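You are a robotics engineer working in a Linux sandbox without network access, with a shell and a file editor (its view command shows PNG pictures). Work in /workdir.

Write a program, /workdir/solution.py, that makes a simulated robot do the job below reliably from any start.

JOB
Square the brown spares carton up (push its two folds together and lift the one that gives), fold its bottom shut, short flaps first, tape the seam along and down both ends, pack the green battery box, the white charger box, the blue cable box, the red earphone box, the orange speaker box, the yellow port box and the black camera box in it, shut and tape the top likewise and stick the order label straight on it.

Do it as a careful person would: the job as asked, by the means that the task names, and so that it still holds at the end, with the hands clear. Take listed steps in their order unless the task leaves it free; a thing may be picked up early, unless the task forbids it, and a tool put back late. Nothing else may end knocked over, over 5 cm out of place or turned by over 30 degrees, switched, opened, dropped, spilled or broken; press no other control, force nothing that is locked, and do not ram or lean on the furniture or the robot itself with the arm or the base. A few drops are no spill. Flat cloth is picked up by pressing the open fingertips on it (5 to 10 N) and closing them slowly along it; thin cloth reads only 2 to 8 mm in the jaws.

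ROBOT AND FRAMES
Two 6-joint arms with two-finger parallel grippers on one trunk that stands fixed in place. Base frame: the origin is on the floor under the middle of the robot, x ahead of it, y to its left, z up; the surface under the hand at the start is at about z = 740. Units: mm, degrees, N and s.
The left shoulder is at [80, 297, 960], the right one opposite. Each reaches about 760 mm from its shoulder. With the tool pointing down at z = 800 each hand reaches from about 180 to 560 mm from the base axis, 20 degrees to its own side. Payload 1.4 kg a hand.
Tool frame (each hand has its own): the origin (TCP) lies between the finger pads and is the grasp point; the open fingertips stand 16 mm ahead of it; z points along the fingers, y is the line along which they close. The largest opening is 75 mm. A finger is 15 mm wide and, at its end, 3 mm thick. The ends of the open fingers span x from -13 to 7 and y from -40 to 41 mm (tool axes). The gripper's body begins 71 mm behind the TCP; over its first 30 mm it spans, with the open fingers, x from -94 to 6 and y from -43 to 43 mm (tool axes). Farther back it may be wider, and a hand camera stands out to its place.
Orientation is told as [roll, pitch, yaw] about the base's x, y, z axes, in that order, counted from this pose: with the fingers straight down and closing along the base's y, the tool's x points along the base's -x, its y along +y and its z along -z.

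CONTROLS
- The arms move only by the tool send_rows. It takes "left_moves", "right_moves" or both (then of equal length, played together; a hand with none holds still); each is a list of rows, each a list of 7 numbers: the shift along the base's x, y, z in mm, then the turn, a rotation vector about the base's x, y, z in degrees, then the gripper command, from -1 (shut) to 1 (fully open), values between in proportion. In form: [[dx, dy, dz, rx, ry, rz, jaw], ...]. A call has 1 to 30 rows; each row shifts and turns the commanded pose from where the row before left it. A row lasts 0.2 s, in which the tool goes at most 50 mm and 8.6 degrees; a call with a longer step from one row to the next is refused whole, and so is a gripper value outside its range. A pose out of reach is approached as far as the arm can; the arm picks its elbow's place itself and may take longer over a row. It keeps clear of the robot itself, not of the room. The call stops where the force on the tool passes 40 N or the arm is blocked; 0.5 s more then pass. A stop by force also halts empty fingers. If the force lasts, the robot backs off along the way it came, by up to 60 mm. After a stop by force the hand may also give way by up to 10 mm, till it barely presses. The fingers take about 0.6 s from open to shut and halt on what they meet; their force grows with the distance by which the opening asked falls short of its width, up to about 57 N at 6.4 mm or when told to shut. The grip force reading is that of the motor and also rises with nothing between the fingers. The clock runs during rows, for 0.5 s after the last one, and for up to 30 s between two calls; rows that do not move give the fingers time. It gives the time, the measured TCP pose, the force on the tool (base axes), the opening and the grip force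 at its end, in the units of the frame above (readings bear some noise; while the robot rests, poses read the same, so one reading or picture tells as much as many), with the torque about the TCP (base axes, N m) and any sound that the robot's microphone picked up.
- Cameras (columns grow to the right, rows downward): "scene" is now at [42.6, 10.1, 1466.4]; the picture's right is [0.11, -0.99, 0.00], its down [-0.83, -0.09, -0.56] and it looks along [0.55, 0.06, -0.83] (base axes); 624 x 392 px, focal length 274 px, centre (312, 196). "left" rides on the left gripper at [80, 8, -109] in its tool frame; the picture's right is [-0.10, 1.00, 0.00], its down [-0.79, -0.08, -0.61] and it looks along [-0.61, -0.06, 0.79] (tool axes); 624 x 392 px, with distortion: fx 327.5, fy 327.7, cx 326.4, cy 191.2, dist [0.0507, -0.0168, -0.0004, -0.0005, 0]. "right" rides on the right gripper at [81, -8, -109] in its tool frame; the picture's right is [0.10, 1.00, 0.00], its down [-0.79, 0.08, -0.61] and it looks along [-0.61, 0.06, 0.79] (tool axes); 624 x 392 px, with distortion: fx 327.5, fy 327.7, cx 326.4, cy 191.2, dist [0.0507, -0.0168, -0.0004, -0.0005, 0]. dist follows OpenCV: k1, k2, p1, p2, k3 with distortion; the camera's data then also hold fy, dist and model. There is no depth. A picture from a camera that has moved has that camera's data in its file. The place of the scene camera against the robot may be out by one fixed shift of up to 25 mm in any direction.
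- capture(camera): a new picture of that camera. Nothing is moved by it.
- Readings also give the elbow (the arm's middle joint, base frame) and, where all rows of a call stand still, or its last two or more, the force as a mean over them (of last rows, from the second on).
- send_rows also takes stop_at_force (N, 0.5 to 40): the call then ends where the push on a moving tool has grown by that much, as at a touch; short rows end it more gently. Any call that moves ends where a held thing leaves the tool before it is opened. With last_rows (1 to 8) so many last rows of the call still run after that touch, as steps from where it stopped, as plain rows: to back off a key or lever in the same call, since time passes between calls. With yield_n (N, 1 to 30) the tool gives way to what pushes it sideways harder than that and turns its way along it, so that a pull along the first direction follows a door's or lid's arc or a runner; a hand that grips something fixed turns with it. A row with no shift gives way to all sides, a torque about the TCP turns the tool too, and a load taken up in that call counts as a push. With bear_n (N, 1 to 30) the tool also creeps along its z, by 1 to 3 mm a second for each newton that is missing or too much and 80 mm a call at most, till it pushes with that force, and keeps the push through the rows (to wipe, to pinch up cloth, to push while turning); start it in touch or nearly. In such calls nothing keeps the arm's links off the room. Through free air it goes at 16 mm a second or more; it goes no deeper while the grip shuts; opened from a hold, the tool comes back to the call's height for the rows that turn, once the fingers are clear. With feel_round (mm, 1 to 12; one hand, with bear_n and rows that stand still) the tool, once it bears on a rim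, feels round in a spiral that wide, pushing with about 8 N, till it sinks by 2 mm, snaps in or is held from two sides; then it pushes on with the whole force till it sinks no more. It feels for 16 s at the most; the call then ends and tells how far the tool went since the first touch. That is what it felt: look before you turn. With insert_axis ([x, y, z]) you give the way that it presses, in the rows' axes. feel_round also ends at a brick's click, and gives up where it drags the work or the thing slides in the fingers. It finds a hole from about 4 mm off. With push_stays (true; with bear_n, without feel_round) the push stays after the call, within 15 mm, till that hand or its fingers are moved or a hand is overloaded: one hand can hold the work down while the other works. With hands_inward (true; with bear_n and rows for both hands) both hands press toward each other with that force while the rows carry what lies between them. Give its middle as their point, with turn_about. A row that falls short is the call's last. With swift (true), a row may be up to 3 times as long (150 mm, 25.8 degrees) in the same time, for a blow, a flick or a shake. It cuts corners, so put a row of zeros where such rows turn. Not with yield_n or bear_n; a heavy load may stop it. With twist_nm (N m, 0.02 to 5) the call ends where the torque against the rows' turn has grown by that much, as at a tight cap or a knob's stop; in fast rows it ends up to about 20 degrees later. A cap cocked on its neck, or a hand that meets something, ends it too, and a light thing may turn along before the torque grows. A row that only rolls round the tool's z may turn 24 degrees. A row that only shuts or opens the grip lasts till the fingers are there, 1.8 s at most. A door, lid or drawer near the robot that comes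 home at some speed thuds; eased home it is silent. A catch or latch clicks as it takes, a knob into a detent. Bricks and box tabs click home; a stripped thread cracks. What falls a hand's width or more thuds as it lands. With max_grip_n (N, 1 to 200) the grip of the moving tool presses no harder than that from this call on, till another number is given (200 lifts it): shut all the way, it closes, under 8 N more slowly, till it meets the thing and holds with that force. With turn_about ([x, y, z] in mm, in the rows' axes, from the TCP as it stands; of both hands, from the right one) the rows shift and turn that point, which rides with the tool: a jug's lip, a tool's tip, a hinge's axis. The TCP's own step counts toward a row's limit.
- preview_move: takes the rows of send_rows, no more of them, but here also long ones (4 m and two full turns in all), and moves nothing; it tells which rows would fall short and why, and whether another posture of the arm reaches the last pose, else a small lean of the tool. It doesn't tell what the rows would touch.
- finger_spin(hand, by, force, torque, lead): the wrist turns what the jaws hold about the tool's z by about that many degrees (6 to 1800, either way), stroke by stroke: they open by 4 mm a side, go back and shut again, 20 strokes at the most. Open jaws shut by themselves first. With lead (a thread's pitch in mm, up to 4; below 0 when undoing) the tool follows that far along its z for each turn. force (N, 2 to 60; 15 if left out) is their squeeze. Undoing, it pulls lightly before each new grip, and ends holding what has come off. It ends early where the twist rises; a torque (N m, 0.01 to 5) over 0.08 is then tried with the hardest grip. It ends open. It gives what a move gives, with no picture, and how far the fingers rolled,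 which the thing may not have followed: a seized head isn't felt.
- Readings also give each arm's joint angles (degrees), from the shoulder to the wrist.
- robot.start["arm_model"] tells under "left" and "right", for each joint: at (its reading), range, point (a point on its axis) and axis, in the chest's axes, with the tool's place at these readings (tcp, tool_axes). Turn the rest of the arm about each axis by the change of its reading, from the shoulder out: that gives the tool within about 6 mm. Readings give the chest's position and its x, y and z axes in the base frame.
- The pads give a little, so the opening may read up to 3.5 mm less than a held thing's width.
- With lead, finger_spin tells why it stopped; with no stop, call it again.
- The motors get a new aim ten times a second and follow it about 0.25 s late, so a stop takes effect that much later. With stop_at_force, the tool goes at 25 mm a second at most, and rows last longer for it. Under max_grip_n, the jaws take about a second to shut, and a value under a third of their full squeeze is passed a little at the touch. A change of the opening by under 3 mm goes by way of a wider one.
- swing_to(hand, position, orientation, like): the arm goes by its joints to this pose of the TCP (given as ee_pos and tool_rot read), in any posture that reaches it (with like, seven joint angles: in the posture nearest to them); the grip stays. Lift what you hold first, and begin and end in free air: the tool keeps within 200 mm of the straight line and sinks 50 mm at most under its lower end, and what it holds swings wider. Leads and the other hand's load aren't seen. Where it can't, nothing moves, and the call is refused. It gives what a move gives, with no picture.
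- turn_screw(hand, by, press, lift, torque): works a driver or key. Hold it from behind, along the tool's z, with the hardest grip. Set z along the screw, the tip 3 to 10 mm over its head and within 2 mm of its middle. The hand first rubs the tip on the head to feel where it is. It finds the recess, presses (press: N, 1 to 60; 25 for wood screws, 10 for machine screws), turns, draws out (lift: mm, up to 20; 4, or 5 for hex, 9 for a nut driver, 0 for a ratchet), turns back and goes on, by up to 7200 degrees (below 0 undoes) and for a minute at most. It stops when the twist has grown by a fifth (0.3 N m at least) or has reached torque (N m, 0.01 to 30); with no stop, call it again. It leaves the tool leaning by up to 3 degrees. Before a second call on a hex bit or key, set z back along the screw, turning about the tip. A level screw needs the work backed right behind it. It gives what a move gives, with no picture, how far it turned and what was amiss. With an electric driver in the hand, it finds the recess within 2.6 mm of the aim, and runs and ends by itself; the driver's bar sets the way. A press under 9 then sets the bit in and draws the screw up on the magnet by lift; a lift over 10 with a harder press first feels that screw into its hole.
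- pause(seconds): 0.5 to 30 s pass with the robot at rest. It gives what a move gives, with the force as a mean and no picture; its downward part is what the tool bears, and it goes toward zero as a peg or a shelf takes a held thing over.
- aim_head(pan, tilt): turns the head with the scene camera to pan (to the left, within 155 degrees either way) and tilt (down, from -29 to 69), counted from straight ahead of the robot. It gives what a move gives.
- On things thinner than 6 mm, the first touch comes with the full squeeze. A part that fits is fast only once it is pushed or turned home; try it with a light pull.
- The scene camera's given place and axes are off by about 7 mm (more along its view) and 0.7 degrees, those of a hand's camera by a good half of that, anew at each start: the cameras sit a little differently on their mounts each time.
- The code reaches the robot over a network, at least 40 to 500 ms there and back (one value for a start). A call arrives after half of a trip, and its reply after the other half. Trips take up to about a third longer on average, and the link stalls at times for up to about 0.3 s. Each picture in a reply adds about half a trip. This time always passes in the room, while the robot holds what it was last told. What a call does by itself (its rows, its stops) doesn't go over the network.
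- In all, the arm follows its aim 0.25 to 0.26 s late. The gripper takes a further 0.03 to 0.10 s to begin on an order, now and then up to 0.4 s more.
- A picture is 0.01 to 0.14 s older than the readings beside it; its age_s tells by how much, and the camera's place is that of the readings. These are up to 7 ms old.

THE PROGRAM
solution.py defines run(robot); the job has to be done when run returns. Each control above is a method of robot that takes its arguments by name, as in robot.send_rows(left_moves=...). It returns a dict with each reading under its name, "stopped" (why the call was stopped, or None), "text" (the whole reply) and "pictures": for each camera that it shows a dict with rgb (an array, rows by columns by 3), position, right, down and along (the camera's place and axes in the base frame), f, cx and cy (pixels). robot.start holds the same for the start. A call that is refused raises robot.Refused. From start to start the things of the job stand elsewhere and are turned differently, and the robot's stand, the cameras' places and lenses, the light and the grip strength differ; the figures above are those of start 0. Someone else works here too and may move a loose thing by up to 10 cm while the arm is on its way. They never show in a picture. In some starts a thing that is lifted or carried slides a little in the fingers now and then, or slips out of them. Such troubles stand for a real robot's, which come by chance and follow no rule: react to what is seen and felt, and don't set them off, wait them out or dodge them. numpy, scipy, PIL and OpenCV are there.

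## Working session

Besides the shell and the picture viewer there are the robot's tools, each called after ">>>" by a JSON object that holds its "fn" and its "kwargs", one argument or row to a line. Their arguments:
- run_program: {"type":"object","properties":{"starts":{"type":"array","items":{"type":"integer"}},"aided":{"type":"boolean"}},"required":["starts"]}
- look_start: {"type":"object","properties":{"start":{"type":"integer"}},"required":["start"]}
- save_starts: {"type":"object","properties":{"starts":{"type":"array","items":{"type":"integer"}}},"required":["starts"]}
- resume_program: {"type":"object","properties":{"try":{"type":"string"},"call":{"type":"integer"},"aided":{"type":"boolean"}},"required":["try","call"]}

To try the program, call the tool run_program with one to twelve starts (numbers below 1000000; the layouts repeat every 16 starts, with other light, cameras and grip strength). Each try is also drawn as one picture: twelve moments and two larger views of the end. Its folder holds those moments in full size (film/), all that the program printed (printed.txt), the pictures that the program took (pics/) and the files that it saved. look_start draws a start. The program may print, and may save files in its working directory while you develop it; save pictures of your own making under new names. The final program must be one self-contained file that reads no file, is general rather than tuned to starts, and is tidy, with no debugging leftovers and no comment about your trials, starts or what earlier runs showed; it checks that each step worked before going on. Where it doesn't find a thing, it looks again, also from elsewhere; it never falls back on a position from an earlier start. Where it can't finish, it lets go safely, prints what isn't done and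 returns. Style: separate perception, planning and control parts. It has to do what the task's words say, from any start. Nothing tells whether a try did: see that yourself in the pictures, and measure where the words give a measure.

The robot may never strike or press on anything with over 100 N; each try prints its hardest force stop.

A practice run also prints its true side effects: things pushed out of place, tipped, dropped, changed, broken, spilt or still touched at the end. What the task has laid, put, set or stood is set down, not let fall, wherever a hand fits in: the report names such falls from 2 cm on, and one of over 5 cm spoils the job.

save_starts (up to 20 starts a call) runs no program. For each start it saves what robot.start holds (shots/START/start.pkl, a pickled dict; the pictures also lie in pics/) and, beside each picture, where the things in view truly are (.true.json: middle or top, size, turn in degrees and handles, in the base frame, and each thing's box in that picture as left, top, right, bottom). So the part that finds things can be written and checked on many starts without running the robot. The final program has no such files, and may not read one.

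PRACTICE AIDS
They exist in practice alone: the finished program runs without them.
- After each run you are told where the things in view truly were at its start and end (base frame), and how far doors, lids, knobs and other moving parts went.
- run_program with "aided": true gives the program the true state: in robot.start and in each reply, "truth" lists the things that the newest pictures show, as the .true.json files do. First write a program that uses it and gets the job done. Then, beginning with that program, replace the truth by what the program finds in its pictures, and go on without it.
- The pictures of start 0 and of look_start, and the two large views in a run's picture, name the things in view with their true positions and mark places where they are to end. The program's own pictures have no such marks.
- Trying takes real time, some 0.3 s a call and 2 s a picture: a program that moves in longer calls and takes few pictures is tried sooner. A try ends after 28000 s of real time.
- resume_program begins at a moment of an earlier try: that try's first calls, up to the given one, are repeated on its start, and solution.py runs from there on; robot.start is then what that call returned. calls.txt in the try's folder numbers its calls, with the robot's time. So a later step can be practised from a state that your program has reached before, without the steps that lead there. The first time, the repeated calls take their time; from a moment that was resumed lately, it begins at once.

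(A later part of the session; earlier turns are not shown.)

```bash
cd /workdir && sed -n '231,460p' p/g_plan.py
```

```text
        frames = swivelling(carton, goal)
        return frames, TO_SWIVEL, self.pinches(frames, TO_SWIVEL)

    def pinches(self, frames, hold):
        """For each hand, how it pinches the carton through its frames."""
        if frames[-1][1]:
            pitches = sorted(itertools.product(range(-80, -39, 5), range(-25, 31, 5)), key=lambda pair: abs(pair[1] - pair[0] - 80))
        else:
            pitches = [(pitch, pitch) for pitch in (-20, -35, -5, -50, 10, -65, 25, -80)]
        choices = [(hold, lean, *pair) for pair in pitches for lean in ((55, 65) if hold is TO_SQUARE else (37, 30, 24))]
        states = [(*frames[0], 0, 35), *frames[::2], frames[-1], (*frames[-1], 0, 35)]
        return {hand: self.choose(hand, partial(pinching, hand), choices, states) for hand in HANDS}

    def short_folds(self, lid):
        states = [(lid, *state) for state in SHORT_FOLD[::2] + SHORT_RELEASE[-1:]]
        return {hand: self.choose(hand, partial(folding_short, hand), [(12,), (17,), (22,), (27,)], states) for hand in HANDS}

    def long_folds(self, lid):
        states = [(lid, 0, 0, 40), (lid, 40), (lid, 90)]
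        choices = {"left": [(25, -40), (25, -48)], "right": [(45, -10), (45, -22), (45, 5), (38, -30)]}
        return {hand: self.choose(hand, partial(folding_long, hand), choices[hand], states) for hand in HANDS}

    def flap_grip(self, lids):
        states = [(lids[0], 45, 50), *[(lid,) for lid in lids], (lids[-1], 45, 50)]
        return self.choose("left", gripping_flap, [(side, pitch) for pitch in (-20, -10, -30, -40) for side in (-1, 1)], states)

    # ---- the gun and the label

    @staticmethod
    def stroke_ease(lid, grasp, ease):
        return ease("right", [taping(grasp, lid, *state) for state in TAPE_CORNERS], gun_load(grasp))

    def steady(self, lid, grasp, ease=None):
        """How the left hand steadies a lid, out of the way of the gun and the right arm; and its rating."""
        ease = ease or self.judge(ignored=["carton"])
        stroke = np.vstack([self.arms["right"].outline(taping(grasp, lid, *state), gun_load(grasp)) for state in TAPE_CORNERS])
        moves = (partial(steadying, lean, pitch, lid) for lean in (38, 50) for pitch in (-20, -32, -44))
        return best_of(moves, lambda move: min(ease("left", [move()]), between(self.arms["left"].outline(move()), stroke) - 27))

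    def tape_grasp(self, lid, place):
        """The grasp on the gun that suits a stroke over a lid and the place where it lies, and its rating."""
        ease = self.judge(ignored=["carton", "gun"])
        return best_of((gun_grasp(pitch, 180) for pitch in (20, 14)),
                       lambda grasp: min(self.stroke_ease(lid, grasp, ease), ease("right", reaching_gun(place, grasp))), 0.0)

    def carry_grasp(self, places, ease=None):
        """The grasp that takes the gun from one lying place to another, and its rating."""
        ease = ease or self.judge(ignored=["gun"])
        return best_of((gun_grasp(pitch, 0) for pitch in (30, 20, 10, 0)),
                       lambda grasp: ease("right", [aim for place in places for aim in reaching_gun(place, grasp)]))

    def gun_parking(self, work):
        """Where the gun can lie, turned so that it can be taken for taping, and out of the way of all else."""
        home = self.world.gun
        ease = self.judge(ignored=["gun", "carton", *Box.SIZES], extra=[Block(work, (250, 180, 540))])
        zones = Solids(self.work_zones(work) + [Label.feeder(self.world.feeder), World.leaflet(self.world.board)])
        boxes = Solids(self.world.boxes.values())
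        at_label = np.vstack([carried(holding_label(30, self.world.feeder, *state).pose, hand_balls(26)) for state in LABEL_APPROACH])

        def limits(place):
            """The room for the gun and for the two grasps on it, the quickest to work out first."""
            balls = np.vstack([block.balls for block in Gun.blocks(place)])
            bonus = 4 * (boxes.clearance(balls) > 20)
            yield bonus + min(zones.clearance(balls), Solids(Gun.blocks(place)).clearance(at_label), self.world.on_table(balls[:, :3]), 18) - 5
            yield bonus + ease("right", reaching_gun(place, gun_grasp(20, 180)))
            yield bonus + self.carry_grasp([home, place], ease)[1] + 4

        places = [level(x, home.p[1] + dy, home.p[2], yaw) for x in range(330, 531, 10) for dy in range(-60, 101, 10) for yaw in (80, 92, 68, 56)]
        best, rating = None, 0.0
        for place in sorted(places, key=lambda place: abs(place.p[0] - 450) + abs(place.p[1] + 390) / 2):
            if all(limit > rating for limit in limits(place)):
                best, rating = place, min(limits(place))
        trace("parking", best, rating)
        if best is None:
            raise Failed("there is no room to lay the gun ready")
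        return best

    def label_moves(self, lid):
        """Where the label goes on the lid, how the right hand holds it and how the left presses it."""
        label, ease = self.world.feeder, self.judge(touched=["feeder", "carton"])

        def rate(choice):
            place, skew = choice
            return ease("right", [holding_label(skew, label, *state) for state in LABEL_APPROACH + LABEL_LIFT]
                        + [holding_label(skew, place, *state) for state in LABEL_LAY + LABEL_LEAVE])
        places = [lid @ Pose((along, -42, 0)) for along in (25, 45, 0)]
        (place, skew), rating = best_of(itertools.product(places, (30, 38, 45, 22)), rate)
        trace("label", lid.inv()(place.p), skew, rating)
        if rating < 0:
            raise Failed("the label cannot be brought to the carton")
        dab = self.choose("left", dabbing, [(35, -25), (35, -40), (25, -50)], [(place, 45, 60, 60), (place, 45, -25), (place, -45, -25)])
        return place, partial(holding_label, skew), partial(dab, place)

    # ---- the boxes

    @staticmethod
    def work_zones(work):
        """The room on the table that the carton and the gun sweep at the place of work."""
        turning = [Block(level(*work.p, yaw), (265, 195, 200)) for yaw in np.linspace(-90, work.yaw, 5)]
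        return turning + [Block(level(*work.p), (290, 265, 200)), Block(work, (380, 70, 200))]

    @staticmethod
    def squaring_zones(ground, work):
        """The room that the fingers need beside the flat carton, and the carton on its way to the place of work."""
        sweep = [Block(ground.toward(level(*work.p), share), (285, 260, 200)) for share in (0.3, 0.6)]
        return sweep + [span(ground, (-45, 35), (-340, 165), (0, 100))]

    def stowing(self, name, hand):
        """The free places for a box in the upright carton.  Each hand reaches the end that is away from its own side."""
        places, under = self.STOWAGE[name]
        along, high = (73 * SIDE[hand], 2 * Carton.CARD) if under == "end" else (0, Carton.CARD + Box.SIZES.get(under, (0, 0, 0))[2])
        boxes = [Box(name, Pose((along, across, high + Box.SIZES[name][2] / 2 - 2 * Carton.LID))) for across in places]
        packed = self.world.packed.values()
        if name == "blue" and any(box.pose.p[0] < 0 for box in packed) and hand == "right":
            return []
        return [box.at(self.world.carton.lid @ box.pose) for box in boxes if Solids(packed).clearance(box.balls) > -6]

    def packing(self, box):
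        """The hand, the grasp, the place in the upright carton and the way there for a box; None if it cannot be taken as it lies."""
        carton = self.world.carton
        ease = self.judge(ignored=["carton", box.name], extra=Carton(carton.pose).panels()[:8])
        pitches = (35, 30, 40) if self.STOWAGE[box.name][1] == "end" else (0, 6, -6)
        hand = self.nearer(box.pose.p)

        def choices():
            for stowed, pitch, turn in itertools.product(self.stowing(box.name, hand), pitches, (0, 180)):
                grasp, place = box_grasp(box, turn, pitch), stowed.at(stowed.pose.moved(0, 0, turn + 90 - 90 * SIDE[hand]))
                if ease(hand, reaching(box, grasp)) > 3:
                    for last, first in itertools.product((0, 6, 12), (12, 22, 32)):
                        yield hand, grasp, place, lowering(first, last, place, grasp, carton.lid)
        plan, rating = best_of(choices(), lambda plan: ease(hand, plan[3]), 3.5)
        return plan if rating > -3 else None

    def foreseen(self, name, gun):
        """A planner for the time when the named box is to be packed."""
        world, order = copy.copy(self.world), list(self.STOWAGE)
        world.carton, world.gun = self.open_carton(), gun
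        world.boxes = {other: box for other, box in world.boxes.items() if other in order[order.index(name):]}
        return Planner(world, self.arms)

    def grasps(self, box):
        """The hands and grasps that can take a box as it lies, the surest first."""
        ease = self.judge(ignored=[box.name])
        hands = [hand for hand in HANDS if box.pose.p[1] * SIDE[hand] > -120]
        for skews, pitch in itertools.product(((0,), (-14, 14), (-27, 27), (-38, 38)), (0, 15, 28, 38, 47)):
            for skew, turn, hand in itertools.product(skews, (0, 180, 90, 270), hands):
                grasp = box_grasp(box, turn + skew, pitch)
                if box_width(box, grasp) < OPEN - 9 and ease(hand, reaching(box, grasp)) > 3:
                    yield hand, grasp

    def within_reach(self, box):
        """Whether a box can be taken, if need be after it has been drawn nearer."""
        if any(self.grasps(box)):
            return True
        slide = self.slide(box)
        return slide is not None and any(self.grasps(slide[-1]))

    def lane(self, box):
        """The room in front of a box through which it is reached, or drawn nearer."""
        return span(level(*box.pose.p, self.heading(self.nearer(box.pose.p + (0, 50, 0)), box.pose.p)), (-170, 30), (-55, 55), (-50, 50))

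    def restaging(self, box, zones, later):
        """The hand, the grasp, a place outside the zones and the way there, for a box that the planner later has to pack; or None."""
        ease = self.judge(ignored=[box.name])
        grasps = list(itertools.islice(self.grasps(box), 3))
        lanes = [self.lane(other) for other in self.world.boxes.values()
                 if other.name != box.name and min(np.linalg.norm(other.pose.p - arm.kin.base) for arm in self.arms.values()) > 600]
        for suits, spared in ((later.packing, lanes), (later.packing, []), (lambda place: zones and any(later.grasps(place)), [])):
            for hand, grasp in grasps:
                for place in itertools.islice(self.free_places(box, hand, grasp, zones + spared), 300):
                    way = reaching(place, grasp, 16)
                    if ease(hand, way) > 4 and suits(place):
                        return hand, grasp, place, way
        return None

    def free_places(self, box, hand, grasp, zones):
        """A box at places on the table that leave room round it, the handiest first."""
        x, y = World.TABLE_SIZE[:2] / 2 - 30
        spots = self.world.table(grid((-x, x), (-y, y), box.size[2] / 2, 44).reshape(-1, 3))
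        away = np.linalg.norm((spots - self.arms[hand].kin.base)[:, :2], axis=1)
        things = Solids(self.world.obstacles("table", *Box.SIZES) + zones
                        + [Block(other.pose, other.size + 28) for other in self.world.boxes.values() if other.name != box.name])
        rated = []
        for spot, far in zip(spots[away < 640], away[away < 640]):
            room = things.clearance(np.array([(*spot, box.size[1] / 2)]))
            if room > 10:
                rated.append((abs(far - 400) - 4 * min(room, 50), tuple(spot)))
        for (_, spot), turn in itertools.product(sorted(rated), (0, -35, 35, -70, 70)):
            place = box.at(level(*spot, self.heading(hand, vec(*spot)) + turn - atan2(-grasp.R[0, 1], grasp.R[1, 1])))
            if things.clearance(place.balls) > 10:
                yield place

    def slide(self, box):
        """The hand, its move and the place to which a box that is too far to be taken can be drawn; or None."""
        ease, things = self.judge(ignored=[box.name]), Solids(self.world.obstacles("table", box.name))
        hand = self.nearer(box.pose.p + (0, 50, 0))
        heading = self.heading(hand, box.pose.p)
        least = min(things.clearance(box.balls) - 1, 20)
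        postures = [from_rpy(0, -pitch, heading + turn) @ rot_z(spin) for turn in (0, -25, 25) for pitch in (25, 35, 45, 52, 58, 65) for spin in (90, -90)]
        for far, turn in sorted(itertools.product(range(30, 151, 20), range(-60, 61, 15)), key=lambda pull: -pull[0] * cos(pull[1])):
            way = [box.at(box.pose.shifted(rot_z(heading + turn) @ (-far * share, 0, 0))) for share in np.linspace(0, 1, 6)]
            if min(things.clearance(stage.balls) for stage in way) > least and self.world.on_table(way[-1].corners) > 10:
                R, rating = best_of(postures, lambda R: ease(hand, [sliding(R, box.top, 0, 45), sliding(R, box.top), sliding(R, way[-1].top)]))
                if rating > 0:
                    return hand, partial(sliding, R), way[-1]
        return None

    def retreat(self, hand, start, jaw, other):
        """The aims of the short way that best frees a hand from the things and from the other arm's balls."""
        arm, solids = self.arms[hand], Solids(self.world.obstacles())
        pose = arm.kin.forward(start)
        ways = (UP / 2 - pose.R[:, 2], UP, UP + (0, SIDE[hand], 0))
        ends = [arm.kin.inverse(pose.shifted(unit(way) * far)) for far in (60, 130, 210) for way in ways]

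        def room(q):
            balls = arm.balls(q, jaw)
            return min(solids.clearance(balls), between(balls, other) - 20)
        end, _ = best_of([q for q in ends if arm.kin.margin(q) > -2] + [self.raised(hand, start, 60)], room, 15.0)
        return [Aim(arm.kin.forward(q), jaw) for q in self.spaced(arm.kin, [start, end])]
```

```bash
cd /workdir && cat p/f_moves.py p/h_control.py
```

```text
# ======================================================================================================
# Planning: the shapes of the hands' moves
#
# Each function gives one aim.  Its first arguments are the planner's to choose, and the last ones tell
# how far the move has got.
# ======================================================================================================

def viewing(roll, pitch, yaw, distance, target):
    """With a target in the part of the hand's picture that the fingers leave free."""
    R = from_rpy(roll, pitch, yaw)
    return Aim(Pose(target - R @ (EYE + unit((-0.42, 0, 0.9)) * distance), R), OPEN)


def resting(hand):
    """Out of the way, and watching the place of work."""
    return viewing(38 * SIDE[hand], -16, -107 * SIDE[hand], 545, vec(440, 0, 850))


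CAGE = 48.0
RISING = ((16, 22), (22, 18), (30, 12), (40, 9), (50, 6))


def rising_fold(corner):
    """Where the fold that gives is at a corner angle, and the direction from there to the other fold."""
    fold = vec(0, -Carton.LONG / 2 - Carton.WIDE * cos(corner), Carton.CARD + Carton.WIDE * sin(corner))
    return fold, unit(vec(0, Carton.LONG / 2, Carton.CARD) - fold)


def bracing(pitch, ground, corner, force=0.0, gap=0.0, high=0.0):
    """The left fingertips against the fold that stays down: on the table, or so high on the wall above it."""
    R = ground.R @ from_rpy(-np.interp(corner, (40, 60, 95), (20, 30, 38)), pitch, 0)
    inset = high * cos(corner) / sin(corner) if corner > 45 else 0.0
    push = -force * rising_fold(corner)[1] * (1, 1, 0) - UP * (0.0 if high else 1.5)
    return touch(ground((0, Carton.LONG / 2 + 5 + gap - inset, high)), R, ground.R @ push)


def caging(pitch, lean, ground, corner, force=0.0, down=0.0, gap=0.0, high=0.0):
    """The open right hand over the fold that gives, with its outer finger behind that fold."""
    fold, inward = rising_fold(corner)
    lean = np.interp(corner, (12, 30, 90, 140), (lean, 24, 24, 14))
    depth = np.interp(corner, (0, 30), (6.5 - 8 * sin(abs(pitch)), CAGE * sin(lean) - 4))
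    out = max((Carton.CARD - depth * cos(corner)) / sin(corner), -0.4 * depth) if corner > 30 else -2.0
    return touch(ground(fold + (0, -out - gap, high - depth)), ground.R @ from_rpy(lean, pitch, 0),
                 ground.R @ inward * force - UP * down, CAGE, -1)


# Ways to pinch the carton: the jaws' opening, the middle between the hands and the slope of the line between them.
# Held behind its middle, the carton goes over by its own weight.  Open fingertips lie side by side, and press it square.
TO_RAISE, TO_TIP = (0, (-28, 0, 0), -0.04), (0, (-40, 0, -8), 0)
TO_SWIVEL, TO_SQUARE = (0, (0, 0, 22), 0), (70, (0, 0, 25), 0)


def pinching(hand, hold, lean, first, last, frame, turned=0.0, force=0.0, gap=0.0):
    """Fingertips on a short wall.  They turn with the carton from their first pitch on, but not beyond the last."""
    side, (jaw, middle, slope) = SIDE[hand], hold
    R = frame.R @ from_rpy(-side * lean, min(first, last - turned), 0) @ rot_z(side * 90 if jaw else 0)
    outward = side * vec(0, 1, slope)
    point = frame(middle + outward * (Carton.LONG / 2 + 6 + gap)) + UP * 0.6 * max(gap - 8, 0)
    return touch(point, R, force * (0.06 * UP - frame.R @ outward), jaw)


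def tumbling(carton, goal):
    """The carton's frames, each with its turn, as it goes over forward, just clear of the table, and on to a place."""
    start = carton.across
    corners = start.inv()(np.vstack(carton.parts()))
    frames = []
    for turned in range(0, 91, 10):
        frame = start.toward(level(*goal), min(turned / 80, 1)) @ Pose(R=rot_y(turned))
        lift = np.interp(turned, (0, 10, 60, 80, 90), (0, 7, 12, 7, -1))
        frames.append((frame.shifted(UP * (TABLE + lift - frame(corners)[:, 2].min())), turned))
    return frames


def swivelling(carton, goal):
    """The carton's frames as it is lifted and turned about the vertical, till its long walls face the robot."""
    start = carton.across
    end = level(*goal[:2], start.p[2])
    return [(start.toward(end, share).shifted(UP * lift), 0)
            for share, lift in ((0, 0), (0, 6), (0.2, 6), (0.4, 6), (0.6, 6), (0.8, 6), (1, 6), (1, -1))]


def folding(hinge, R, radius, angle, force=0.0, gap=0.0):
    """Fingertips on the outside of a flap.  The hinge's frame is level, with y outward."""
    outward = hinge.R @ (0, cos(angle), sin(angle))
    return touch(hinge((0, -radius * sin(angle), radius * cos(angle))) + outward * gap, R, -force * outward)


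def folding_short(hand, tilt, lid, *state):
    """On the short flap at the hand's own side.  The lid's x points to the right."""
    side = SIDE[hand]
    hinge = lid @ level(-side * Carton.LONG / 2, 0, -1.5 * Carton.CARD, 90 * side)
    return folding(hinge, lid.R @ rot_x(tilt) @ from_rpy(0, -22, 90 - 90 * side), 63, *state)


SHORT_FOLD = ((0, 0, 50), (0, 0, 25), (20, 1, 16), (40, 2, 11), (65, 3, 8), (90, 3, 6), (110, 3, 8), (130, 3, 10), (147, 3, 11))
SHORT_RELEASE = ((120, 1, 9), (90, 0, 8), (60, 0, 30), (35, 0, 50))


def folding_long(hand, lean, pitch, lid, angle, *state):
    """On the long flap at the hand's own side.  The lid's x points away from the robot."""
    side = SIDE[hand]
    hinge = lid @ level(HOLD_AT, side * Carton.WIDE / 2, -0.5 * Carton.CARD, 90 - 90 * side)
    radius = 66 if hand == "left" else np.interp(angle, (40, 90), (62, 50))
    return folding(hinge, lid.R @ from_rpy(-side * lean, pitch, 0), radius, angle, *state)


HOLD_AT = -50.0


def straddling(pitch, lid, jaw, lean, force):
    """The left hand with one fingertip on its own long flap, and the other one opening out over the seam."""
    return touch(lid((HOLD_AT, 21, 0.5)), lid.R @ from_rpy(-lean, pitch, 0), -UP * force, jaw, 1)


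STRADDLE = ((19, 25, 6), (38, 25, 6), (38, 25, 6), (38, 0, 6), (38, 0, 9), (38, 0, 12))


def steadying(lean, pitch, lid, down=0.0, along=0.0):
    """The left fingertips on the lid, beside the way of the tape."""
    return touch(lid((10, 60, 3)), lid.R @ from_rpy(-lean, pitch, 0), lid.R @ (along, 0, -down))


def gripping_flap(side, pitch, lid, high=0.0, jaw=0.0):
    """The jaws over the edge of a long flap that stands up."""
    return Aim(lid @ Pose((0, side * (Carton.WIDE + Carton.CARD) / 2, Carton.FLAP - 15 + high), from_rpy(0, pitch, 0)), jaw)


def gun_grasp(pitch, turn):
    """The tool's pose in the gun's frame.  Taping needs the turn of 180, which has the camera over the roll."""
    return Pose((-50, -18, -3), from_rpy(0, -pitch, 0) @ rot_z(turn))


def reaching_gun(gun, grasp):
    """The aims over the gun's handle and round it."""
    return [Aim((gun @ grasp).shifted(UP * high), 48) for high in (90, 0)]


def taping(grasp, lid, along, high, lean, push_along=0.0, push_up=0.0):
    """The gun upright over the seam, leaning toward the robot, with its roller's axle at a place in the lid's frame.

    On the upright carton it goes no lower than to where the bottom's tape ends.
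    """
    R = lid.R @ axes_along((0, -1, 0), (sin(lean), 0, -cos(lean)))
    gun = Pose(lid((along, 0, max(high, TABLE + 60 - lid.p[2]))) - R @ Gun.ROLLER, R)
    return Aim(gun @ grasp, 0.0, lid.R @ (push_along, 0, push_up), grasp.inv()(Gun.ROLLER))


TAPE_APPROACH = ((168, 54, 22), (163, -51, 15), (149, -51, 15))
TAPE_STICK = ((136, -51, 15), (136, -51, 15, -2), (136, -51, 15, -4), (136, -51, 15, -5))
TAPE_UP = ((136, -28, 16, -5.5), (136, -3, 18, -5.5), (136, 5, 20, -3), (136, 10, 21, -1), (132, 15, 22))
TAPE_OVER = tuple((124 - 5 * step, 14 + 1.2 * step, 22) for step in range(9))
TAPE_ON = ((80, 12, 22, 0, -6),)
TAPE_BACK = ((114, 12, 22, 0, -6), (114, 12, 22, 0, -7))
TAPE_ALONG = ((60, 12, 26, -1, -6), (-100, 12, 38, -1, -6))
TAPE_ROUND = ((-116, 12, 41, -1, -3), (-127, 12, 43, -1, -1), (-140, 8, 45, -1, 0), (-144, -10, 47, 0, -0.5),
              (-136, -13, 47, 2), (-136, -13, 47, 4), (-136, -26, 47, 5))
TAPE_DOWN = ((-136, -54, 47, 5, -1),)
TAPE_CUT = tuple((-136, -54, lean, 5) for lean in (41, 36, 31, 26))
TAPE_LEAVE = ((-138, -54, 30), (-160, -54, 25), (-165, 50, 25))
TAPE_CORNERS = (*TAPE_APPROACH[:2], *TAPE_ON, TAPE_ALONG[-1], *TAPE_ROUND[2:4], *TAPE_DOWN, *TAPE_LEAVE[1:])


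def box_grasp(box, turn, pitch):
    """The tool's pose in a box's frame."""
    half = box.size[2] / 2
    high = max(half - 17, 3 + 8 * sin(abs(pitch)) - half)
    return touch(rot_z(turn) @ (7 * sin(pitch), 0, high), from_rpy(0, -pitch, turn)).pose


def box_width(box, grasp):
    """How wide a box is for the fingers."""
    along, across = np.abs(grasp.R[:2, 1])
    return min((box.size[0] + 16 * across) / max(along, 1e-6), (box.size[1] + 16 * along) / max(across, 1e-6))


def reaching(box, grasp, room=22.0):
    """The aims over a box and round it."""
    aim = Aim(box.pose @ grasp, min(box_width(box, grasp) + room, OPEN))
    return [aim.shifted(UP * 15 - aim.pose.R[:, 2] * 55), aim]


def lowering(first, last, box, grasp, lid):
    """The way of a held box into the open carton: down the middle, and then over to its place.

    The hand leans toward the robot, by the first angle over the flaps and by the last one at the place.
    """
    along, across, high = lid.inv()(box.pose.p)
    over = Carton.FLAP + 20 + box.size[2] / 2 - high
    way = []
    for inward, up, lean in ((1, over, first), (1, 0.6 * over, 0.65 * first), (0.7, 50, max(last, 0.3 * first)), (0, 36, last), (0, 0, last)):
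        shift = lid.R @ (-0.14 * along * inward, (0.5 * lean - 0.8 * across) * inward, up + box.size[1] / 2 * sin(lean))
        way.append(Aim(Pose(box.pose.p + shift, from_rotvec(lid.R[:, 0] * lean) @ box.pose.R) @ grasp, box_width(box, grasp) + 8))
    return way


def sliding(R, point, force=0.0, high=0.0):
    """Fingertips on top of a thing, to draw it over the table."""
    return touch(point + UP * (4 + high), R, -UP * force, 6)


def holding_label(skew, label, dip, high=0.0, along=0.0, back=0.0, jaw=0.0):
    """The jaws, nearly level, round the near end of the label."""
    R = label.R @ rot_y(dip) @ rot_z(skew) @ from_rpy(0, -90, 0) @ rot_z(-90)
    return touch(label((along - 41, -14, high)) - R[:, 2] * back, R, jaw=jaw)


LABEL_APPROACH = ((15, 70, 0, 50, 26), (15, -5, 0, 50, 26), (15, -2, 0, 0, 26))
LABEL_LIFT = ((15, 6), (15, 30), (8, 110, -30))
LABEL_LAY = ((5, 90), (10, 55, 12), (15, 40, 9), (22, 25, 4))
LABEL_DABS = ((20, 0), (-2, 0), (-24, 0), (-46, 0), (-46, -25), (-46, 25), (46, 25), (46, -25))
LABEL_LEAVE = ((30, 18, 3, 0, 14), (30, 18, 3, 25, 14), (30, 30, 3, 45, 14))


def dabbing(lean, pitch, label, along, across, high=0.0, force=0.0):
    """The left fingertips on the label."""
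    return touch(label((along, across, 3 + high)), label.R @ from_rpy(-lean, pitch, 0), -UP * force)


# ======================================================================================================
# Control
# ======================================================================================================

class Arm(ArmModel):
    """Turns aims into commands that allow for the arm's errors, its friction and its softness."""

    FRICTION = vec(0.42, 1.12, 1.0, 1.0, 1.1, 0.97)
    DROOP = vec(0, 0.18, 0.1, 0, 0, 0)

    def __init__(self, hand, start):
        super().__init__(hand)
        self.nominal = Kinematics(hand)
        self.read(start)
        self.mount = self.read_pose.inv() @ Camera(start["pictures"][hand]).pose
        self.restart(self.width)

    def read(self, readings):
        self.joints = np.delete(np.array(readings[self.hand + "_joint angles"], float), 2)
        self.read_pose = Pose(readings[self.hand + "_ee_pos"], from_rpy(*readings[self.hand + "_tool_rot"]))
        self.width = readings[self.hand + "_gripper_width"]

    def restart(self, jaw):
        """Go on from the measured pose, as the robot does after a stop."""
        self.command, self.sent, self.wanted, self.lead = self.read_pose, self.joints, self.joints, np.zeros(6)
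        self.aim = Aim(self.kin.forward(self.wanted), jaw)

    def correct(self, errors):
        self.errors, self.kin = errors, Kinematics(self.hand, errors)
        self.aim = Aim(self.kin.forward(self.wanted), self.aim.jaw)

    @property
    def torque(self):
        """What the joints exert beyond the arm's own weight and friction."""
        return np.radians(self.sent - self.joints - self.lead * self.FRICTION + self.DROOP) * self.STIFFNESS

    @property
    def angles(self):
        return self.joints - slack(self.joints, self.lead) - self.FLEX * self.torque

    @property
    def pose(self):
        return self.kin.forward(self.angles)

    @property
    def point(self):
        """Where the working point is."""
        return self.pose(self.aim.at)

    @property
    def miss(self):
        """From where the working point should be to where it is."""
        return self.point - self.aim.pose(self.aim.at)

    def push(self):
        """The force that the hand exerts at its working point."""
        trust = 1 / (np.radians(self.FRICTION) * self.STIFFNESS)
        levers = self.levers(self.angles, self.aim.at)
        return np.linalg.lstsq(levers * trust[:, None], (self.torque - self.burden(self.angles)) * trust, rcond=None)[0]

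    def lacking(self, direction):
        """The further force along a direction that would bring the working point to its aim."""
        levers = self.levers(self.angles, self.aim.at) @ direction
        return -self.miss @ direction / np.sum(1000 * levers ** 2 / self.STIFFNESS)

    def step_to(self, aim):
        """The shift and the turn of the command that lead on to an aim."""
        q = self.kin.inverse(aim.pose)
        if self.kin.margin(q) < -6:
            raise Failed(f"the {self.hand} hand cannot reach {aim.pose.p.round()}")
        self.lead = np.clip(self.lead + (q - self.wanted) / 0.25, -1, 1)
        self.wanted, self.aim = q, aim
        q = q + slack(q, self.lead) + self.lead * self.FRICTION - self.DROOP + self.give(q, aim)
        self.sent = np.clip(q, self.kin.LOW + vec(1, 1, 17, 0.5, 1, 1), self.kin.HIGH - 0.5)
        before, self.command = self.command, self.nominal.forward(self.sent)
        return np.r_[self.command.p - before.p, to_rotvec(self.command.R @ before.R.T)]


class Rig:
    """Both arms."""

    ROW_TIME, ROWS, SETTLING, ROW_SHIFT, ROW_TURN = 0.2, 30, 2, 49.0, 8.4

    def __init__(self, robot):
        self.robot, self.heard = robot, ""
        self.arms = {hand: Arm(hand, robot.start) for hand in HANDS}
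        self.adrift = set()

    def call(self, control, **arguments):
        try:
            return getattr(self.robot, control)(**arguments)
        except self.robot.Refused as refusal:
            raise Failed(f"the robot has refused a call: {refusal}") from None

    def take(self, reply):
        self.heard += str(reply.get("heard", ""))
        for arm in self.arms.values():
            arm.read(reply)
        return reply

    def play(self, tracks, **options):
        """Play one aim a row for each hand in tracks."""
        for hand, track in tracks.items():
            kin = self.arms[hand].kin
            if min(kin.margin(kin.inverse(aim.pose)) for aim in track) < -6:
                raise Failed(f"a move of the {hand} hand leads out of its reach")
        rows = {hand: [] for hand in tracks}
        for aims in zip(*tracks.values()):
            steps = [self.arms[hand].step_to(aim) for hand, aim in zip(tracks, aims)]
            parts = 1 + int(max(max(np.linalg.norm(s[:3]) / self.ROW_SHIFT, np.linalg.norm(s[3:]) / self.ROW_TURN) for s in steps))
            for hand, aim, step in zip(tracks, aims, steps):
                rows[hand] += [[*map(float, step / parts), float(np.clip(2 * aim.jaw / OPEN - 1, -1, 1))]] * parts
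        count = max(map(len, rows.values()))
        size = count if count <= self.ROWS else self.ROWS - self.SETTLING
        for first in range(0, count, size):
            settling = self.SETTLING if first + size < count else 0
            parts = {hand: rows[hand][first:first + size] for hand in rows}
            self.send({hand: part + [[0.0] * 6 + part[-1][6:]] * settling for hand, part in parts.items()}, options)

    def send(self, rows, options):
        reply = self.take(self.call("send_rows", **{hand + "_moves": rows[hand] for hand in rows}, **options))
        halted = [hand for hand in HANDS if reply["stopped"] or f"{hand} hand out of reach" in reply["text"]]
        for hand in halted:
            arm = self.arms[hand]
            arm.restart((rows[hand][-1][6] + 1) * OPEN / 2 if hand in rows else arm.aim.jaw)
            self.adrift.add(hand)
            if f"({hand} hand): the held thing left" in reply["text"]:
                arm.load = Load()
        if halted:
            raise Failed(reply["stopped"] or f"the {halted[0]} hand fell short of its way")

    def move(self, speed=120.0, turn=36.0, rest=0, grip=None, **ways):
        """Lead hands through their aims on straight lines, in step with each other, and rest for some rows."""
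        ways = {hand: [way] if isinstance(way, Aim) else list(way) for hand, way in ways.items()}
        tracks = {hand: [self.arms[hand].aim] for hand in ways}
        for index in range(max(map(len, ways.values()))):
            legs = {hand: (tracks[hand][-1], way[min(index, len(way) - 1)]) for hand, way in ways.items()}
            gaps = [a.pose.gap(b.pose) for a, b in legs.values()]
            count = 1 + int(max(max(far / speed, angle / turn) for far, angle in gaps) / self.ROW_TIME)
            for hand, (a, b) in legs.items():
                tracks[hand] += [a.toward(b, (k + 1) / count) for k in range(count)]
        self.play({hand: track[1:] + track[-1:] * rest for hand, track in tracks.items()}, **({"max_grip_n": grip} if grip else {}))

    def follow(self, paths, jaws, rest=1):
        """Lead hands along paths of postures, easing in and out."""
        length = max(len(path) for path in paths.values()) - 1
        count = math.ceil(length / 2) + 2
        pace = np.minimum(np.minimum(np.arange(count) + 1.5, np.arange(count)[::-1] + 0.8), 3)
        tracks = {}
        for hand, path in paths.items():
            places = np.cumsum(pace) / pace.sum() * (len(path) - 1)
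            postures = np.column_stack([np.interp(places, np.arange(len(path)), joint) for joint in path.T])
            tracks[hand] = [Aim(self.arms[hand].kin.forward(q), jaws[hand]) for q in postures]
        self.play({hand: track + track[-1:] * rest for hand, track in tracks.items()})

    def jaws(self, hand, opening, grip=None):
        """Open or shut a hand where it is.  Returns the opening that it comes to."""
        self.move(rest=3, grip=grip, **{hand: self.arms[hand].aim.opened(opening)})
        return self.arms[hand].width

    def listen(self):
        """What has been heard since the last time."""
        heard, self.heard = self.heard, ""
        return heard

    def pause(self, seconds):
        self.take(self.call("pause", seconds=seconds))

    def anchor(self, hand):
        """After a stop, make the robot's commanded pose the same as the one reckoned here.  The hand must be in free air."""
        if hand in self.adrift:
            arm = self.arms[hand]
            orientation = Rotation.from_matrix(arm.command.R @ TOOL_DOWN).as_euler("xyz", degrees=True)
            self.take(self.call("swing_to", hand=hand, position=arm.command.p.tolist(), orientation=orientation.tolist(),
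                                like=np.insert(arm.sent, 2, 0).tolist()))
            self.adrift.remove(hand)

    def aim_head(self, pan, tilt):
        self.take(self.call("aim_head", pan=pan, tilt=tilt))

    def picture(self, camera):
        return self.call("capture", camera=camera)["pictures"][camera]
```

```bash
cd /workdir && cat p/c_things.py
```

```text
# ======================================================================================================
# Models of the things
# ======================================================================================================

class Carton:
    """A tube of four walls with four flaps at either end.

    Its frame sits in the middle of the tube, with x along the long walls and z along the tube.  The flap
    angles (0 straight on, 90 shut) are those of the +z end and then of the -z end, each in the order
    +x, -x (short flaps), +y, -y (long flaps).  The corner angle is 90 once the tube is square.
    """

    LONG, WIDE, HIGH, CARD, FLAP, SLOT = 240.0, 170.0, 101.0, 3.5, 85.0, 7.0
    LID, FLAT = (HIGH + CARD) / 2, 2.2

    def __init__(self, pose, corner=90.0, flaps=np.zeros(8)):
        self.pose, self.corner, self.flaps = pose, corner, np.array(flaps, float)

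    @classmethod
    def lying(cls, ground, corner, flaps=np.zeros(8)):
        """On one long wall, whose middle is at the frame ground, with the tube along that frame's x."""
        middle = (0, -cls.WIDE / 2 * cos(corner), cls.CARD + cls.WIDE / 2 * sin(corner))
        return cls(ground @ Pose(middle, axes_along((1, 0, 0), (0, 1, 0))), corner, flaps)

    @property
    def ground(self):
        """The frame under the long wall on which it lies."""
        middle = self.across((0, self.WIDE / 2 * cos(self.corner), 0))
        return level(*middle[:2], TABLE, self.across.yaw)

    @property
    def across(self):
        """The level frame in its middle, with y along the long walls and to the left."""
        return level(*self.pose.p, 20 + wrap(self.pose.yaw + 70, 180))

    @property
    def lid(self):
        """The level frame on its upper end as that would be when shut, with x along the seam and to the right."""
        return self.across.moved(0, 0, -90).shifted(UP * self.LID)

    @property
    def stands(self):
        """Whether it is on one of its ends."""
        return abs(self.pose.R[2, 2]) > 0.5

    @property
    def askew(self):
        """Whether its long walls are far from facing the robot."""
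        return abs(self.across.yaw) > 28

    @property
    def upper(self):
        """Which of the flaps are those of its upper end."""
        return slice(0, 4) if self.pose.R[2, 2] > 0 else slice(4, 8)

    def at(self, pose):
        return Carton(pose, self.corner, self.flaps)

    def folded(self, *upper):
        carton = self.at(self.pose)
        carton.flaps[self.upper] = upper
        return carton

    def on_table(self):
        return self.at(self.pose.shifted(UP * (TABLE - np.vstack(self.parts())[:, 2].min())))

    def panels(self):
        """The four walls and then the eight flaps."""
        across = vec(-cos(self.corner), sin(self.corner), 0) * self.WIDE / 2
        along = vec(self.LONG / 2, 0, 0)
        short, long = (self.WIDE, self.HIGH / 2 - self.CARD), (self.LONG, self.HIGH / 2)
        sides = [(along, 90 - self.corner, *short), (-along, 270 - self.corner, *short), (across, 90, *long), (-across, -90, *long)]
        walls, flaps = [], [None] * 8
        for k, (middle, outward, width, hinge) in enumerate(sides):
            wall = self.pose @ Pose(middle, rot_z(outward))
            walls.append(Block(wall @ Pose((self.CARD / 2, 0, 0)), (self.CARD, width, 2 * hinge)))
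            for index, end in ((k, 1), (k + 4, -1)):
                bend = rot_y(-end * self.flaps[index])
                centre = (self.CARD / 2, 0, end * hinge) + bend[:, 2] * end * self.FLAP / 2
                flaps[index] = Block(wall @ Pose(centre, bend), (self.CARD, width - self.SLOT, self.FLAP))
        return walls + flaps

    def parts(self):
        return [panel.corners for panel in self.panels()]

    def creases(self):
        """The ends of the creases and slots that show on the upper side of the flat carton."""
        panels = self.panels()
        short, long = panels[0], panels[2]
        lines = [wall.pose(wall.size / 2 * [(1, -0.95, end), (1, 0.95, end)]) for wall in (short, long) for end in (-1, 1)]
        return lines + [short.pose(short.size / 2 * [(1, 1, 0.1 * end), (1, 1, 2.7 * end)]) for end in (-1, 1)]


class Box(Block):
    """One of the boxes to be packed, with x along its long side."""

    SIZES = {"green": (72, 54, 18), "white": (62, 46, 34), "blue": (76, 40, 24), "red": (58, 52, 28),
             "orange": (56, 44, 26), "yellow": (52, 42, 20), "black": (48, 38, 22)}

    def __init__(self, name, pose, size=None):
        super().__init__(pose, self.SIZES[name] if size is None else size)
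        self.name = name

    def at(self, pose):
        return Box(self.name, pose, self.size)

    @property
    def top(self):
        return self.pose.p + UP * self.size[2] / 2


class Gun:
    """The tape gun.  Lying on its side, its x runs from the handle to the roller and its z is up."""

    LYING, HANDLE, WEIGHT = 29.0, 24.0, 4.1
    ROLLER, MASS_CENTRE = vec(140, -57, 0), vec(15, -10, -4)

    @staticmethod
    def blocks(pose):
        """The handle, the roll and the head."""
        return [span(pose, (-155, -27), (-30, -6), (-14, 14)), span(pose, (-21, 87), (-49, 59), (-29, 27)),
                span(pose, (70, 165), (-72, -20), (-29, 29))]

    @classmethod
    def parts(cls, pose):
        """The coloured parts: the handle and the roll."""
        roll = [(33 + 54 * cos(a), 5 + 54 * sin(a), z) for a in range(0, 360, 15) for z in (-24, 24)]
        return [cls.blocks(pose)[0].corners, pose(roll)]


class Label:
    """The order label, with x along it, from the end that stands out of its feeder."""

    SIZE, FEEDER_HIGH = vec(114, 76, 0.4), 75.0

    @classmethod
    def parts(cls, pose):
        return [Block(pose, cls.SIZE).corners]

    @classmethod
    def feeder(cls, pose):
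        return span(pose, (-35, 90), (-62, 62), (-cls.FEEDER_HIGH, -1))


class World:
    """What is known of the work place.  The table's frame is on its top, the board's under the middle of its foot.

    The boxes that are packed are placed in the frame of the carton's lid.  Those that are missed were not where they had been seen.
    """

    TABLE_SIZE = vec(650, 1000, 24)
    PLATE = span(Pose(), (-100, 166), (-400, 400), (775, 876))

    def __init__(self):
        self.table = self.board = self.gun = self.feeder = self.carton = None
        self.boxes, self.packed, self.missed = {}, {}, []

    @classmethod
    def top(cls, table):
        return Block(table.shifted(-UP * cls.TABLE_SIZE[2] / 2), cls.TABLE_SIZE)

    @classmethod
    def tiles(cls, table):
        """The room in which boxes may lie on the table, in small parts."""
        xs, ys = (np.linspace(-size / 2, size / 2, 7) for size in cls.TABLE_SIZE[:2])
        return [span(table, x, y, (0, 35)).corners for x in zip(xs, xs[1:]) for y in zip(ys, ys[1:])]

    def on_table(self, points):
        """How far points keep from the table's edge."""
        return (self.TABLE_SIZE[:2] / 2 - np.abs(self.table.inv()(points)[..., :2])).min()

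    @staticmethod
    def leaflet(board, high=300):
        return span(board @ Pose(R=rot_y(36)), (0, 4), (-210, 210), (0, high))

    def room(self):
        """All that stands fast, but for the table: the robot's plate, post and shoulders, the walls and the cupboard."""
        blocks = [self.PLATE, span(Pose(), (-100, -28), (-37, 37), (860, 1500))]
        blocks += [span(Pose(Kinematics(hand).base), (-50, 48), (-50, 50), (-85, 55)) for hand in HANDS]
        if self.table is not None:
            blocks += [span(self.table, (-900, 900), (-900, -497), (-700, 1500)), span(self.table, (-150, 900), (520, 1500), (-700, 70)),
                       span(self.table, (-150, 900), (720, 1500), (0, 220)), self.leaflet(self.board)]
        return blocks

    def obstacles(self, *but):
        """Everything that a hand has to keep clear of, but for the things named."""
        groups = {name: [box] for name, box in self.boxes.items()}
        groups["table"] = [span(Pose(), (0, 1200), (-900, 900), (0, TABLE))] if self.table is None else [self.top(self.table)]
        groups["gun"] = [] if self.gun is None else Gun.blocks(self.gun)
        groups["feeder"] = [] if self.feeder is None else [Label.feeder(self.feeder)]
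        groups["carton"] = [] if self.carton is None else self.carton.panels()
        return self.room() + [block for name, blocks in groups.items() if name not in but for block in blocks]
```

```bash
cd /workdir && cat p/d_see.py
```

```text
# ======================================================================================================
# Perception: pictures, and fitting models to them
# ======================================================================================================

class Camera:
    """A picture with its lens and its place (x right, y down, z along the view)."""

    def __init__(self, picture):
        self.rgb = picture["rgb"].astype(np.float32)
        self.K = np.array([[picture["f"], 0, picture["cx"] - 0.5], [0, picture.get("fy", picture["f"]), picture["cy"] - 0.5], [0, 0, 1]])
        self.dist = np.array(picture.get("dist", np.zeros(5)), float)
        self.pose = Pose(picture["position"], axes_along(picture["along"], picture["right"]))
        self.tint = np.zeros(3)
        self.free = np.ones(self.rgb.shape[:2], np.float32)

    @cached_property
    def raw_colour(self):
        r, g, b = np.log(cv2.GaussianBlur(self.rgb, (0, 0), 0.7) + 3).transpose(2, 0, 1)
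        return np.dstack([r - g, b - g, (r + g + b) / 3])

    @property
    def colour(self):
        """Redness, blueness and brightness of each pixel, as logarithms, counted from the table's."""
        return self.raw_colour - self.tint.astype(np.float32)

    def ideal(self, points, pose=None):
        """Points as a pinhole of focal length one would show them."""
        local = (pose or self.pose).inv()(points)
        return local[..., :2] / np.maximum(local[..., 2:], 1.0)

    def project(self, points, pose=None):
        xy = self.ideal(points, pose)
        r2 = np.minimum((xy ** 2).sum(-1, keepdims=True), 2.5)
        slant = self.dist[[3, 2]]
        xy = xy * (1 + self.dist[0] * r2 + self.dist[1] * r2 ** 2 + 2 * (xy @ slant)[..., None]) + r2 * slant
        return xy * self.K[[0, 1], [0, 1]] + self.K[:2, 2]

    def cast(self, points, height):
        """Where the lines of sight through points meet a level plane."""
        rays = points - self.pose.p
        return self.pose.p + rays * (height - self.pose.p[2]) / np.minimum(rays[..., 2:], -1.0)

    def silhouette(self, parts, rim=0):
        """A mask of what convex parts in front of the camera take up, with a rim of so many pixels."""
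        mask = np.zeros_like(self.free)
        for part in parts:
            if self.pose.inv()(part)[:, 2].min() > 20:
                hull = cv2.convexHull(np.clip(self.project(part), -3000, 3000).round().astype(np.int32))
                cv2.fillConvexPoly(mask, hull, 1)
                cv2.polylines(mask, [hull], True, 1, 2 * rim + 1)
        return mask

    def without(self, parts, rim=2):
        """The same picture, with what convex parts hide left out."""
        camera = copy.copy(self)
        camera.free = self.free * (1 - self.silhouette(parts, rim))
        return camera

    def colours_at(self, points):
        """The unbalanced colours of those of a grid of points that are in view."""
        pixels = self.project(points)
        return sample(self.raw_colour, pixels)[sample(self.free, pixels) > 0.9]


def sample(image, pixels):
    pixels = pixels.astype(np.float32)
    return cv2.remap(image, pixels[..., 0], pixels[..., 1], cv2.INTER_LINEAR)


def ramp(values, zero, one):
    return np.clip((values - zero) / (one - zero), 0, 1).astype(np.float32)


def grid(x, y, z, count=30):
    return np.dstack(np.meshgrid(np.linspace(*x, count), np.linspace(*y, count), [z]))


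# Each of the following tells, from 0 to 1, how much each pixel of a picture looks like something.

CARD_COLOUR = vec(0.16, -0.18, -0.3)
HUES = {"red": 7, "blue": 122, "green": 200, "yellow": 275}
TAPE_HUE = 310


def filled(camera, image, width):
    """With gaps closed that are narrower than so many mm at the table's distance."""
    size = 2 * int(np.clip(width * camera.K[0, 0] / (camera.pose.p[2] - TABLE) / 2, 1, 50)) + 1
    return cv2.morphologyEx(image, cv2.MORPH_CLOSE, np.ones((size, size), np.uint8))


def like_card(camera):
    red, blue, _ = cv2.split(camera.colour)
    return ramp(red - blue, 0.1, 0.27) * ramp(red + 0.35 * blue, 0.0, 0.05) * ramp(blue + 0.3 * red, 0.0, -0.05)


def like_table(camera):
    red, blue, bright = cv2.split(camera.colour)
    return ramp(np.abs(red + 0.15 * blue), 0.04, 0.015) * ramp(np.abs(blue + 0.02), 0.1, 0.06) * ramp(bright, -0.9, -0.6)


def like_paper(camera):
    red, blue, bright = cv2.split(camera.colour)
    bluish = ramp(np.abs(red), 0.12, 0.07) * ramp(blue, 0.035, 0.085) * ramp(blue, 0.34, 0.26)
    return filled(camera, bluish * ramp(bright, -0.65, -0.35), 30)


def like_hue(camera, hue):
    red, blue, _ = cv2.split(camera.colour)
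    along, across = red * cos(hue) + blue * sin(hue), blue * cos(hue) - red * sin(hue)
    weakest = 0.3 if 260 < hue < 330 else 0.14
    return ramp(along, weakest, weakest + 0.16) * ramp(np.abs(across) - 0.2 * along, 0.09, 0.03)


def like_gun(camera):
    return filled(camera, np.maximum(like_hue(camera, 0), like_hue(camera, TAPE_HUE)), 12)


def like_orange(camera):
    """Card is as red only where it is much darker."""
    red, blue, bright = cv2.split(camera.colour)
    return ramp(red + 0.25 * np.clip(bright, -0.8, 0), 0.15, 0.23) * ramp(blue + 0.2 * red, 0.0, -0.08)


def like_black(camera):
    """Darker than what is round it.  From near by it also shows bluer than a shadow."""
    red, blue, bright = cv2.split(camera.colour)
    dark = ramp(np.minimum(filled(camera, bright, 80), 0.1) - bright, 0.2, 0.5)
    least = np.interp(camera.pose.p[2] - TABLE, (450, 700), (0.02, -0.35))
    return dark * ramp(np.abs(red + 0.04), 0.14, 0.09) * ramp(blue, least, least + 0.06) * ramp(blue, 0.45, 0.35)


def like_box(camera, box):
    """With its print and its bar code filled in."""
    if box.name == "white":
        return like_paper(camera)
    like = {"orange": like_orange, "black": like_black}.get(box.name) or partial(like_hue, hue=HUES[box.name])
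    steepness = abs(unit(camera.pose.p - box.pose.p)[2])
    return filled(camera, like(camera) * camera.free, 28 * steepness)


def search(camera, likeness, model, pose, reach, turns, step):
    """Slide and turn a model until its outline best covers what looks like it.

    model(pose) gives convex parts.  Returns the score (1 at best) and the pose.
    """
    height = pose.p[2]
    outlines = [[camera.cast(part, height)[:, :2] - pose.p[:2] for part in model(pose.moved(0, 0, turn))] for turn in turns]
    rim = 4
    half = int(max(np.abs(part).max() for parts in outlines for part in parts) / step) + rim + 1
    slide = int(reach / step)
    line = np.arange(-half - slide, half + slide + 1) * step
    pixels = camera.project(pose.p + np.dstack([*np.meshgrid(line, line), np.zeros((len(line),) * 2)]))
    evidence = sample((2 * likeness - 1) * camera.free, pixels)
    best = (-np.inf, pose)
    for turn, parts in zip(turns, outlines):
        inside = np.zeros((2 * half + 1,) * 2, np.uint8)
        for part in parts:
            cv2.fillConvexPoly(inside, cv2.convexHull(np.int32((part / step + half) * 16)), 1, shift=4)
        around = cv2.dilate(inside, cv2.getStructuringElement(cv2.MORPH_ELLIPSE, (2 * rim + 1,) * 2)) - inside
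        template = 0.7 * inside / inside.sum() - 0.3 * around / around.sum()
        _, score, _, at = cv2.minMaxLoc(cv2.matchTemplate(evidence, template.astype(np.float32), cv2.TM_CCORR))
        if score > best[0]:
            best = (score, pose.moved((at[0] - slide) * step, (at[1] - slide) * step, turn))
    return best


class Outline:
    """Points along a model's outline in one picture, each paired with the nearest matching border there."""

    def __init__(self, camera, likeness, parts, reach):
        self.camera = camera
        corners = np.vstack(parts)
        ends, share = self.rim_points(camera, parts)
        points = corners[ends[:, 0]] + share[:, None] * (corners[ends[:, 1]] - corners[ends[:, 0]])
        pixels = camera.project(points)
        along = unit(camera.project(points + 0.01 * (corners[ends[:, 1]] - corners[ends[:, 0]])) - pixels)
        normals = along[:, ::-1] * (1, -1)
        shift, shown, found = self.borders(camera, likeness, pixels, normals, reach)
        self.shown = shown.sum()
        self.ends, self.share, self.normals = ends[found], share[found, None], normals[found]
        self.targets = (pixels + normals * shift[:, None])[found]

    @staticmethod
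    def rim_points(camera, parts):
        """Pairs of corners, and shares of the way between them, that lie on the outline of all parts together."""
        flat = camera.ideal(np.vstack(parts)) * camera.K[0, 0]
        firsts = np.cumsum([0] + [len(part) for part in parts])
        hulls = [a + cv2.convexHull(flat[a:b].astype(np.float32), returnPoints=False)[:, 0] for a, b in zip(firsts, firsts[1:])]
        edges = np.vstack([np.c_[hull, np.roll(hull, -1)] for hull in hulls])
        runs = flat[edges[:, 1]] - flat[edges[:, 0]]
        outward = unit(runs + 1e-9)[:, ::-1] * (1, -1)
        spacing = np.clip(np.ptp(flat, axis=0).max() / 50, 2, 12)
        counts = np.minimum(np.linalg.norm(runs, axis=1) // spacing, 80).astype(int)
        edge = np.repeat(np.arange(len(edges)), counts)
        share = np.concatenate([(np.arange(n) + 0.5) / max(n, 1) for n in counts])
        beside = flat[edges[edge, 0]] + share[:, None] * runs[edge] + 0.5 * outward[edge]
        beyond = beside @ outward.T - (flat[edges[:, 0]] * outward).sum(1)
        clear = (np.maximum.reduceat(beyond, np.cumsum([0] + [len(hull) for hull in hulls[:-1]]), axis=1) > 0.4).all(1)
        return edges[edge[clear]], share[clear]

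    @staticmethod
    def borders(camera, likeness, pixels, normals, reach):
        """How far out along each normal the border lies, whether that place is in view, and whether one was found."""
        if not len(pixels):
            return np.zeros(0), np.zeros(0, bool), np.zeros(0, bool)
        out = np.arange(-2 * reach - 7, 2 * reach + 8) / 2
        probes = pixels[:, None] + normals[:, None] * out[:, None]
        free = sliding_window_view(sample(camera.free, probes), 15, axis=1).min(-1) > 0.9
        drop = sliding_window_view(sample(likeness, probes), 15, axis=1) @ np.sign(7 - np.arange(15)) / 7 * free
        best = (drop - 0.15 * np.abs(out[7:-7]) / reach).argmax(1)
        rows = np.arange(len(best))
        rgb = sample(camera.rgb, probes)[rows[:, None], best[:, None] + np.arange(2, 13)]
        contrast = rgb[:, :1] - rgb[:, -1:]
        inside = np.clip(((rgb - rgb[:, -1:]) * contrast).sum(-1) / ((contrast ** 2).sum(-1) + 1e-6), 0, 1)
        return out[best + 7] + (inside.sum(1) - 5.5) / 2, free[:, 2 * reach], drop[rows, best] > 0.35

    def misses(self, corners, pose=None):
        """By how many pixels the outline of a model with these corners misses the borders."""
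        a, b = corners[self.ends[:, 0]], corners[self.ends[:, 1]]
        return ((self.camera.project(a + self.share * (b - a), pose) - self.targets) * self.normals).sum(1)


class Creases(Outline):
    """Points along lines, each paired with the nearest dark crease in the picture."""

    @staticmethod
    def rim_points(camera, parts):
        share = np.linspace(0.03, 0.97, 16)
        return np.repeat(np.arange(2 * len(parts)).reshape(-1, 2), len(share), axis=0), np.tile(share, len(parts))

    @staticmethod
    def borders(camera, likeness, pixels, normals, reach):
        out = np.arange(-4 * reach - 24, 4 * reach + 25) / 4
        probes = pixels[:, None] + normals[:, None] * out[:, None]
        along = normals[:, None, ::-1] * (1, -1)
        bright = np.mean([sample(camera.raw_colour, probes + k * along)[..., 2] for k in (-4, -2, 0, 2, 4)], axis=0)
        shown = (sample(likeness * camera.free, probes) > 0.5).mean(1) > 0.85
        dip = sliding_window_view(bright, 49, axis=1) @ -(np.cos(np.linspace(-np.pi, np.pi, 49)) + 1 / 49) / 12
        best = dip.argmax(1)
        return out[best + 24], shown, shown & (dip.max(1) > 0.025) & (best > 0) & (best < 8 * reach)


def refine(misses, x, spread, scale):
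    """Robust least squares for values x that are expected within about their spread of zero."""
    for _ in range(2):
        now = misses(x)
        slopes = np.array([(misses(x + nudge * 1e-3) - now) * 1e3 for nudge in np.diag(spread)])
        weights = 0.25 / (scale ** 2 + now ** 2)
        x = x - spread * np.linalg.solve((slopes * weights) @ slopes.T + np.eye(len(x)), slopes @ (weights * now) + x / spread)
    return x


def fit(cameras, likeness, model, spread, reaches=(8, 4, 3, 2)):
    """Fit the values x of model(x), a list of convex parts, to pictures.

    Returns x and the share of the visible outline that lies on a border of the wanted colour.
    """
    spread = np.array(spread, float)
    x = np.zeros(len(spread))
    maps = [likeness(camera) for camera in cameras]
    for reach in reaches:
        outlines = [Outline(camera, seen, model(x), reach) for camera, seen in zip(cameras, maps)]

        def misses(values):
            corners = np.vstack(model(values))
            return np.concatenate([outline.misses(corners) for outline in outlines])

        x = refine(misses, x, spread, max(reach / 4, 0.6))
    return x, (np.abs(misses(x)) < 1.5).sum() / max(sum(outline.shown for outline in outlines), 10)
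```

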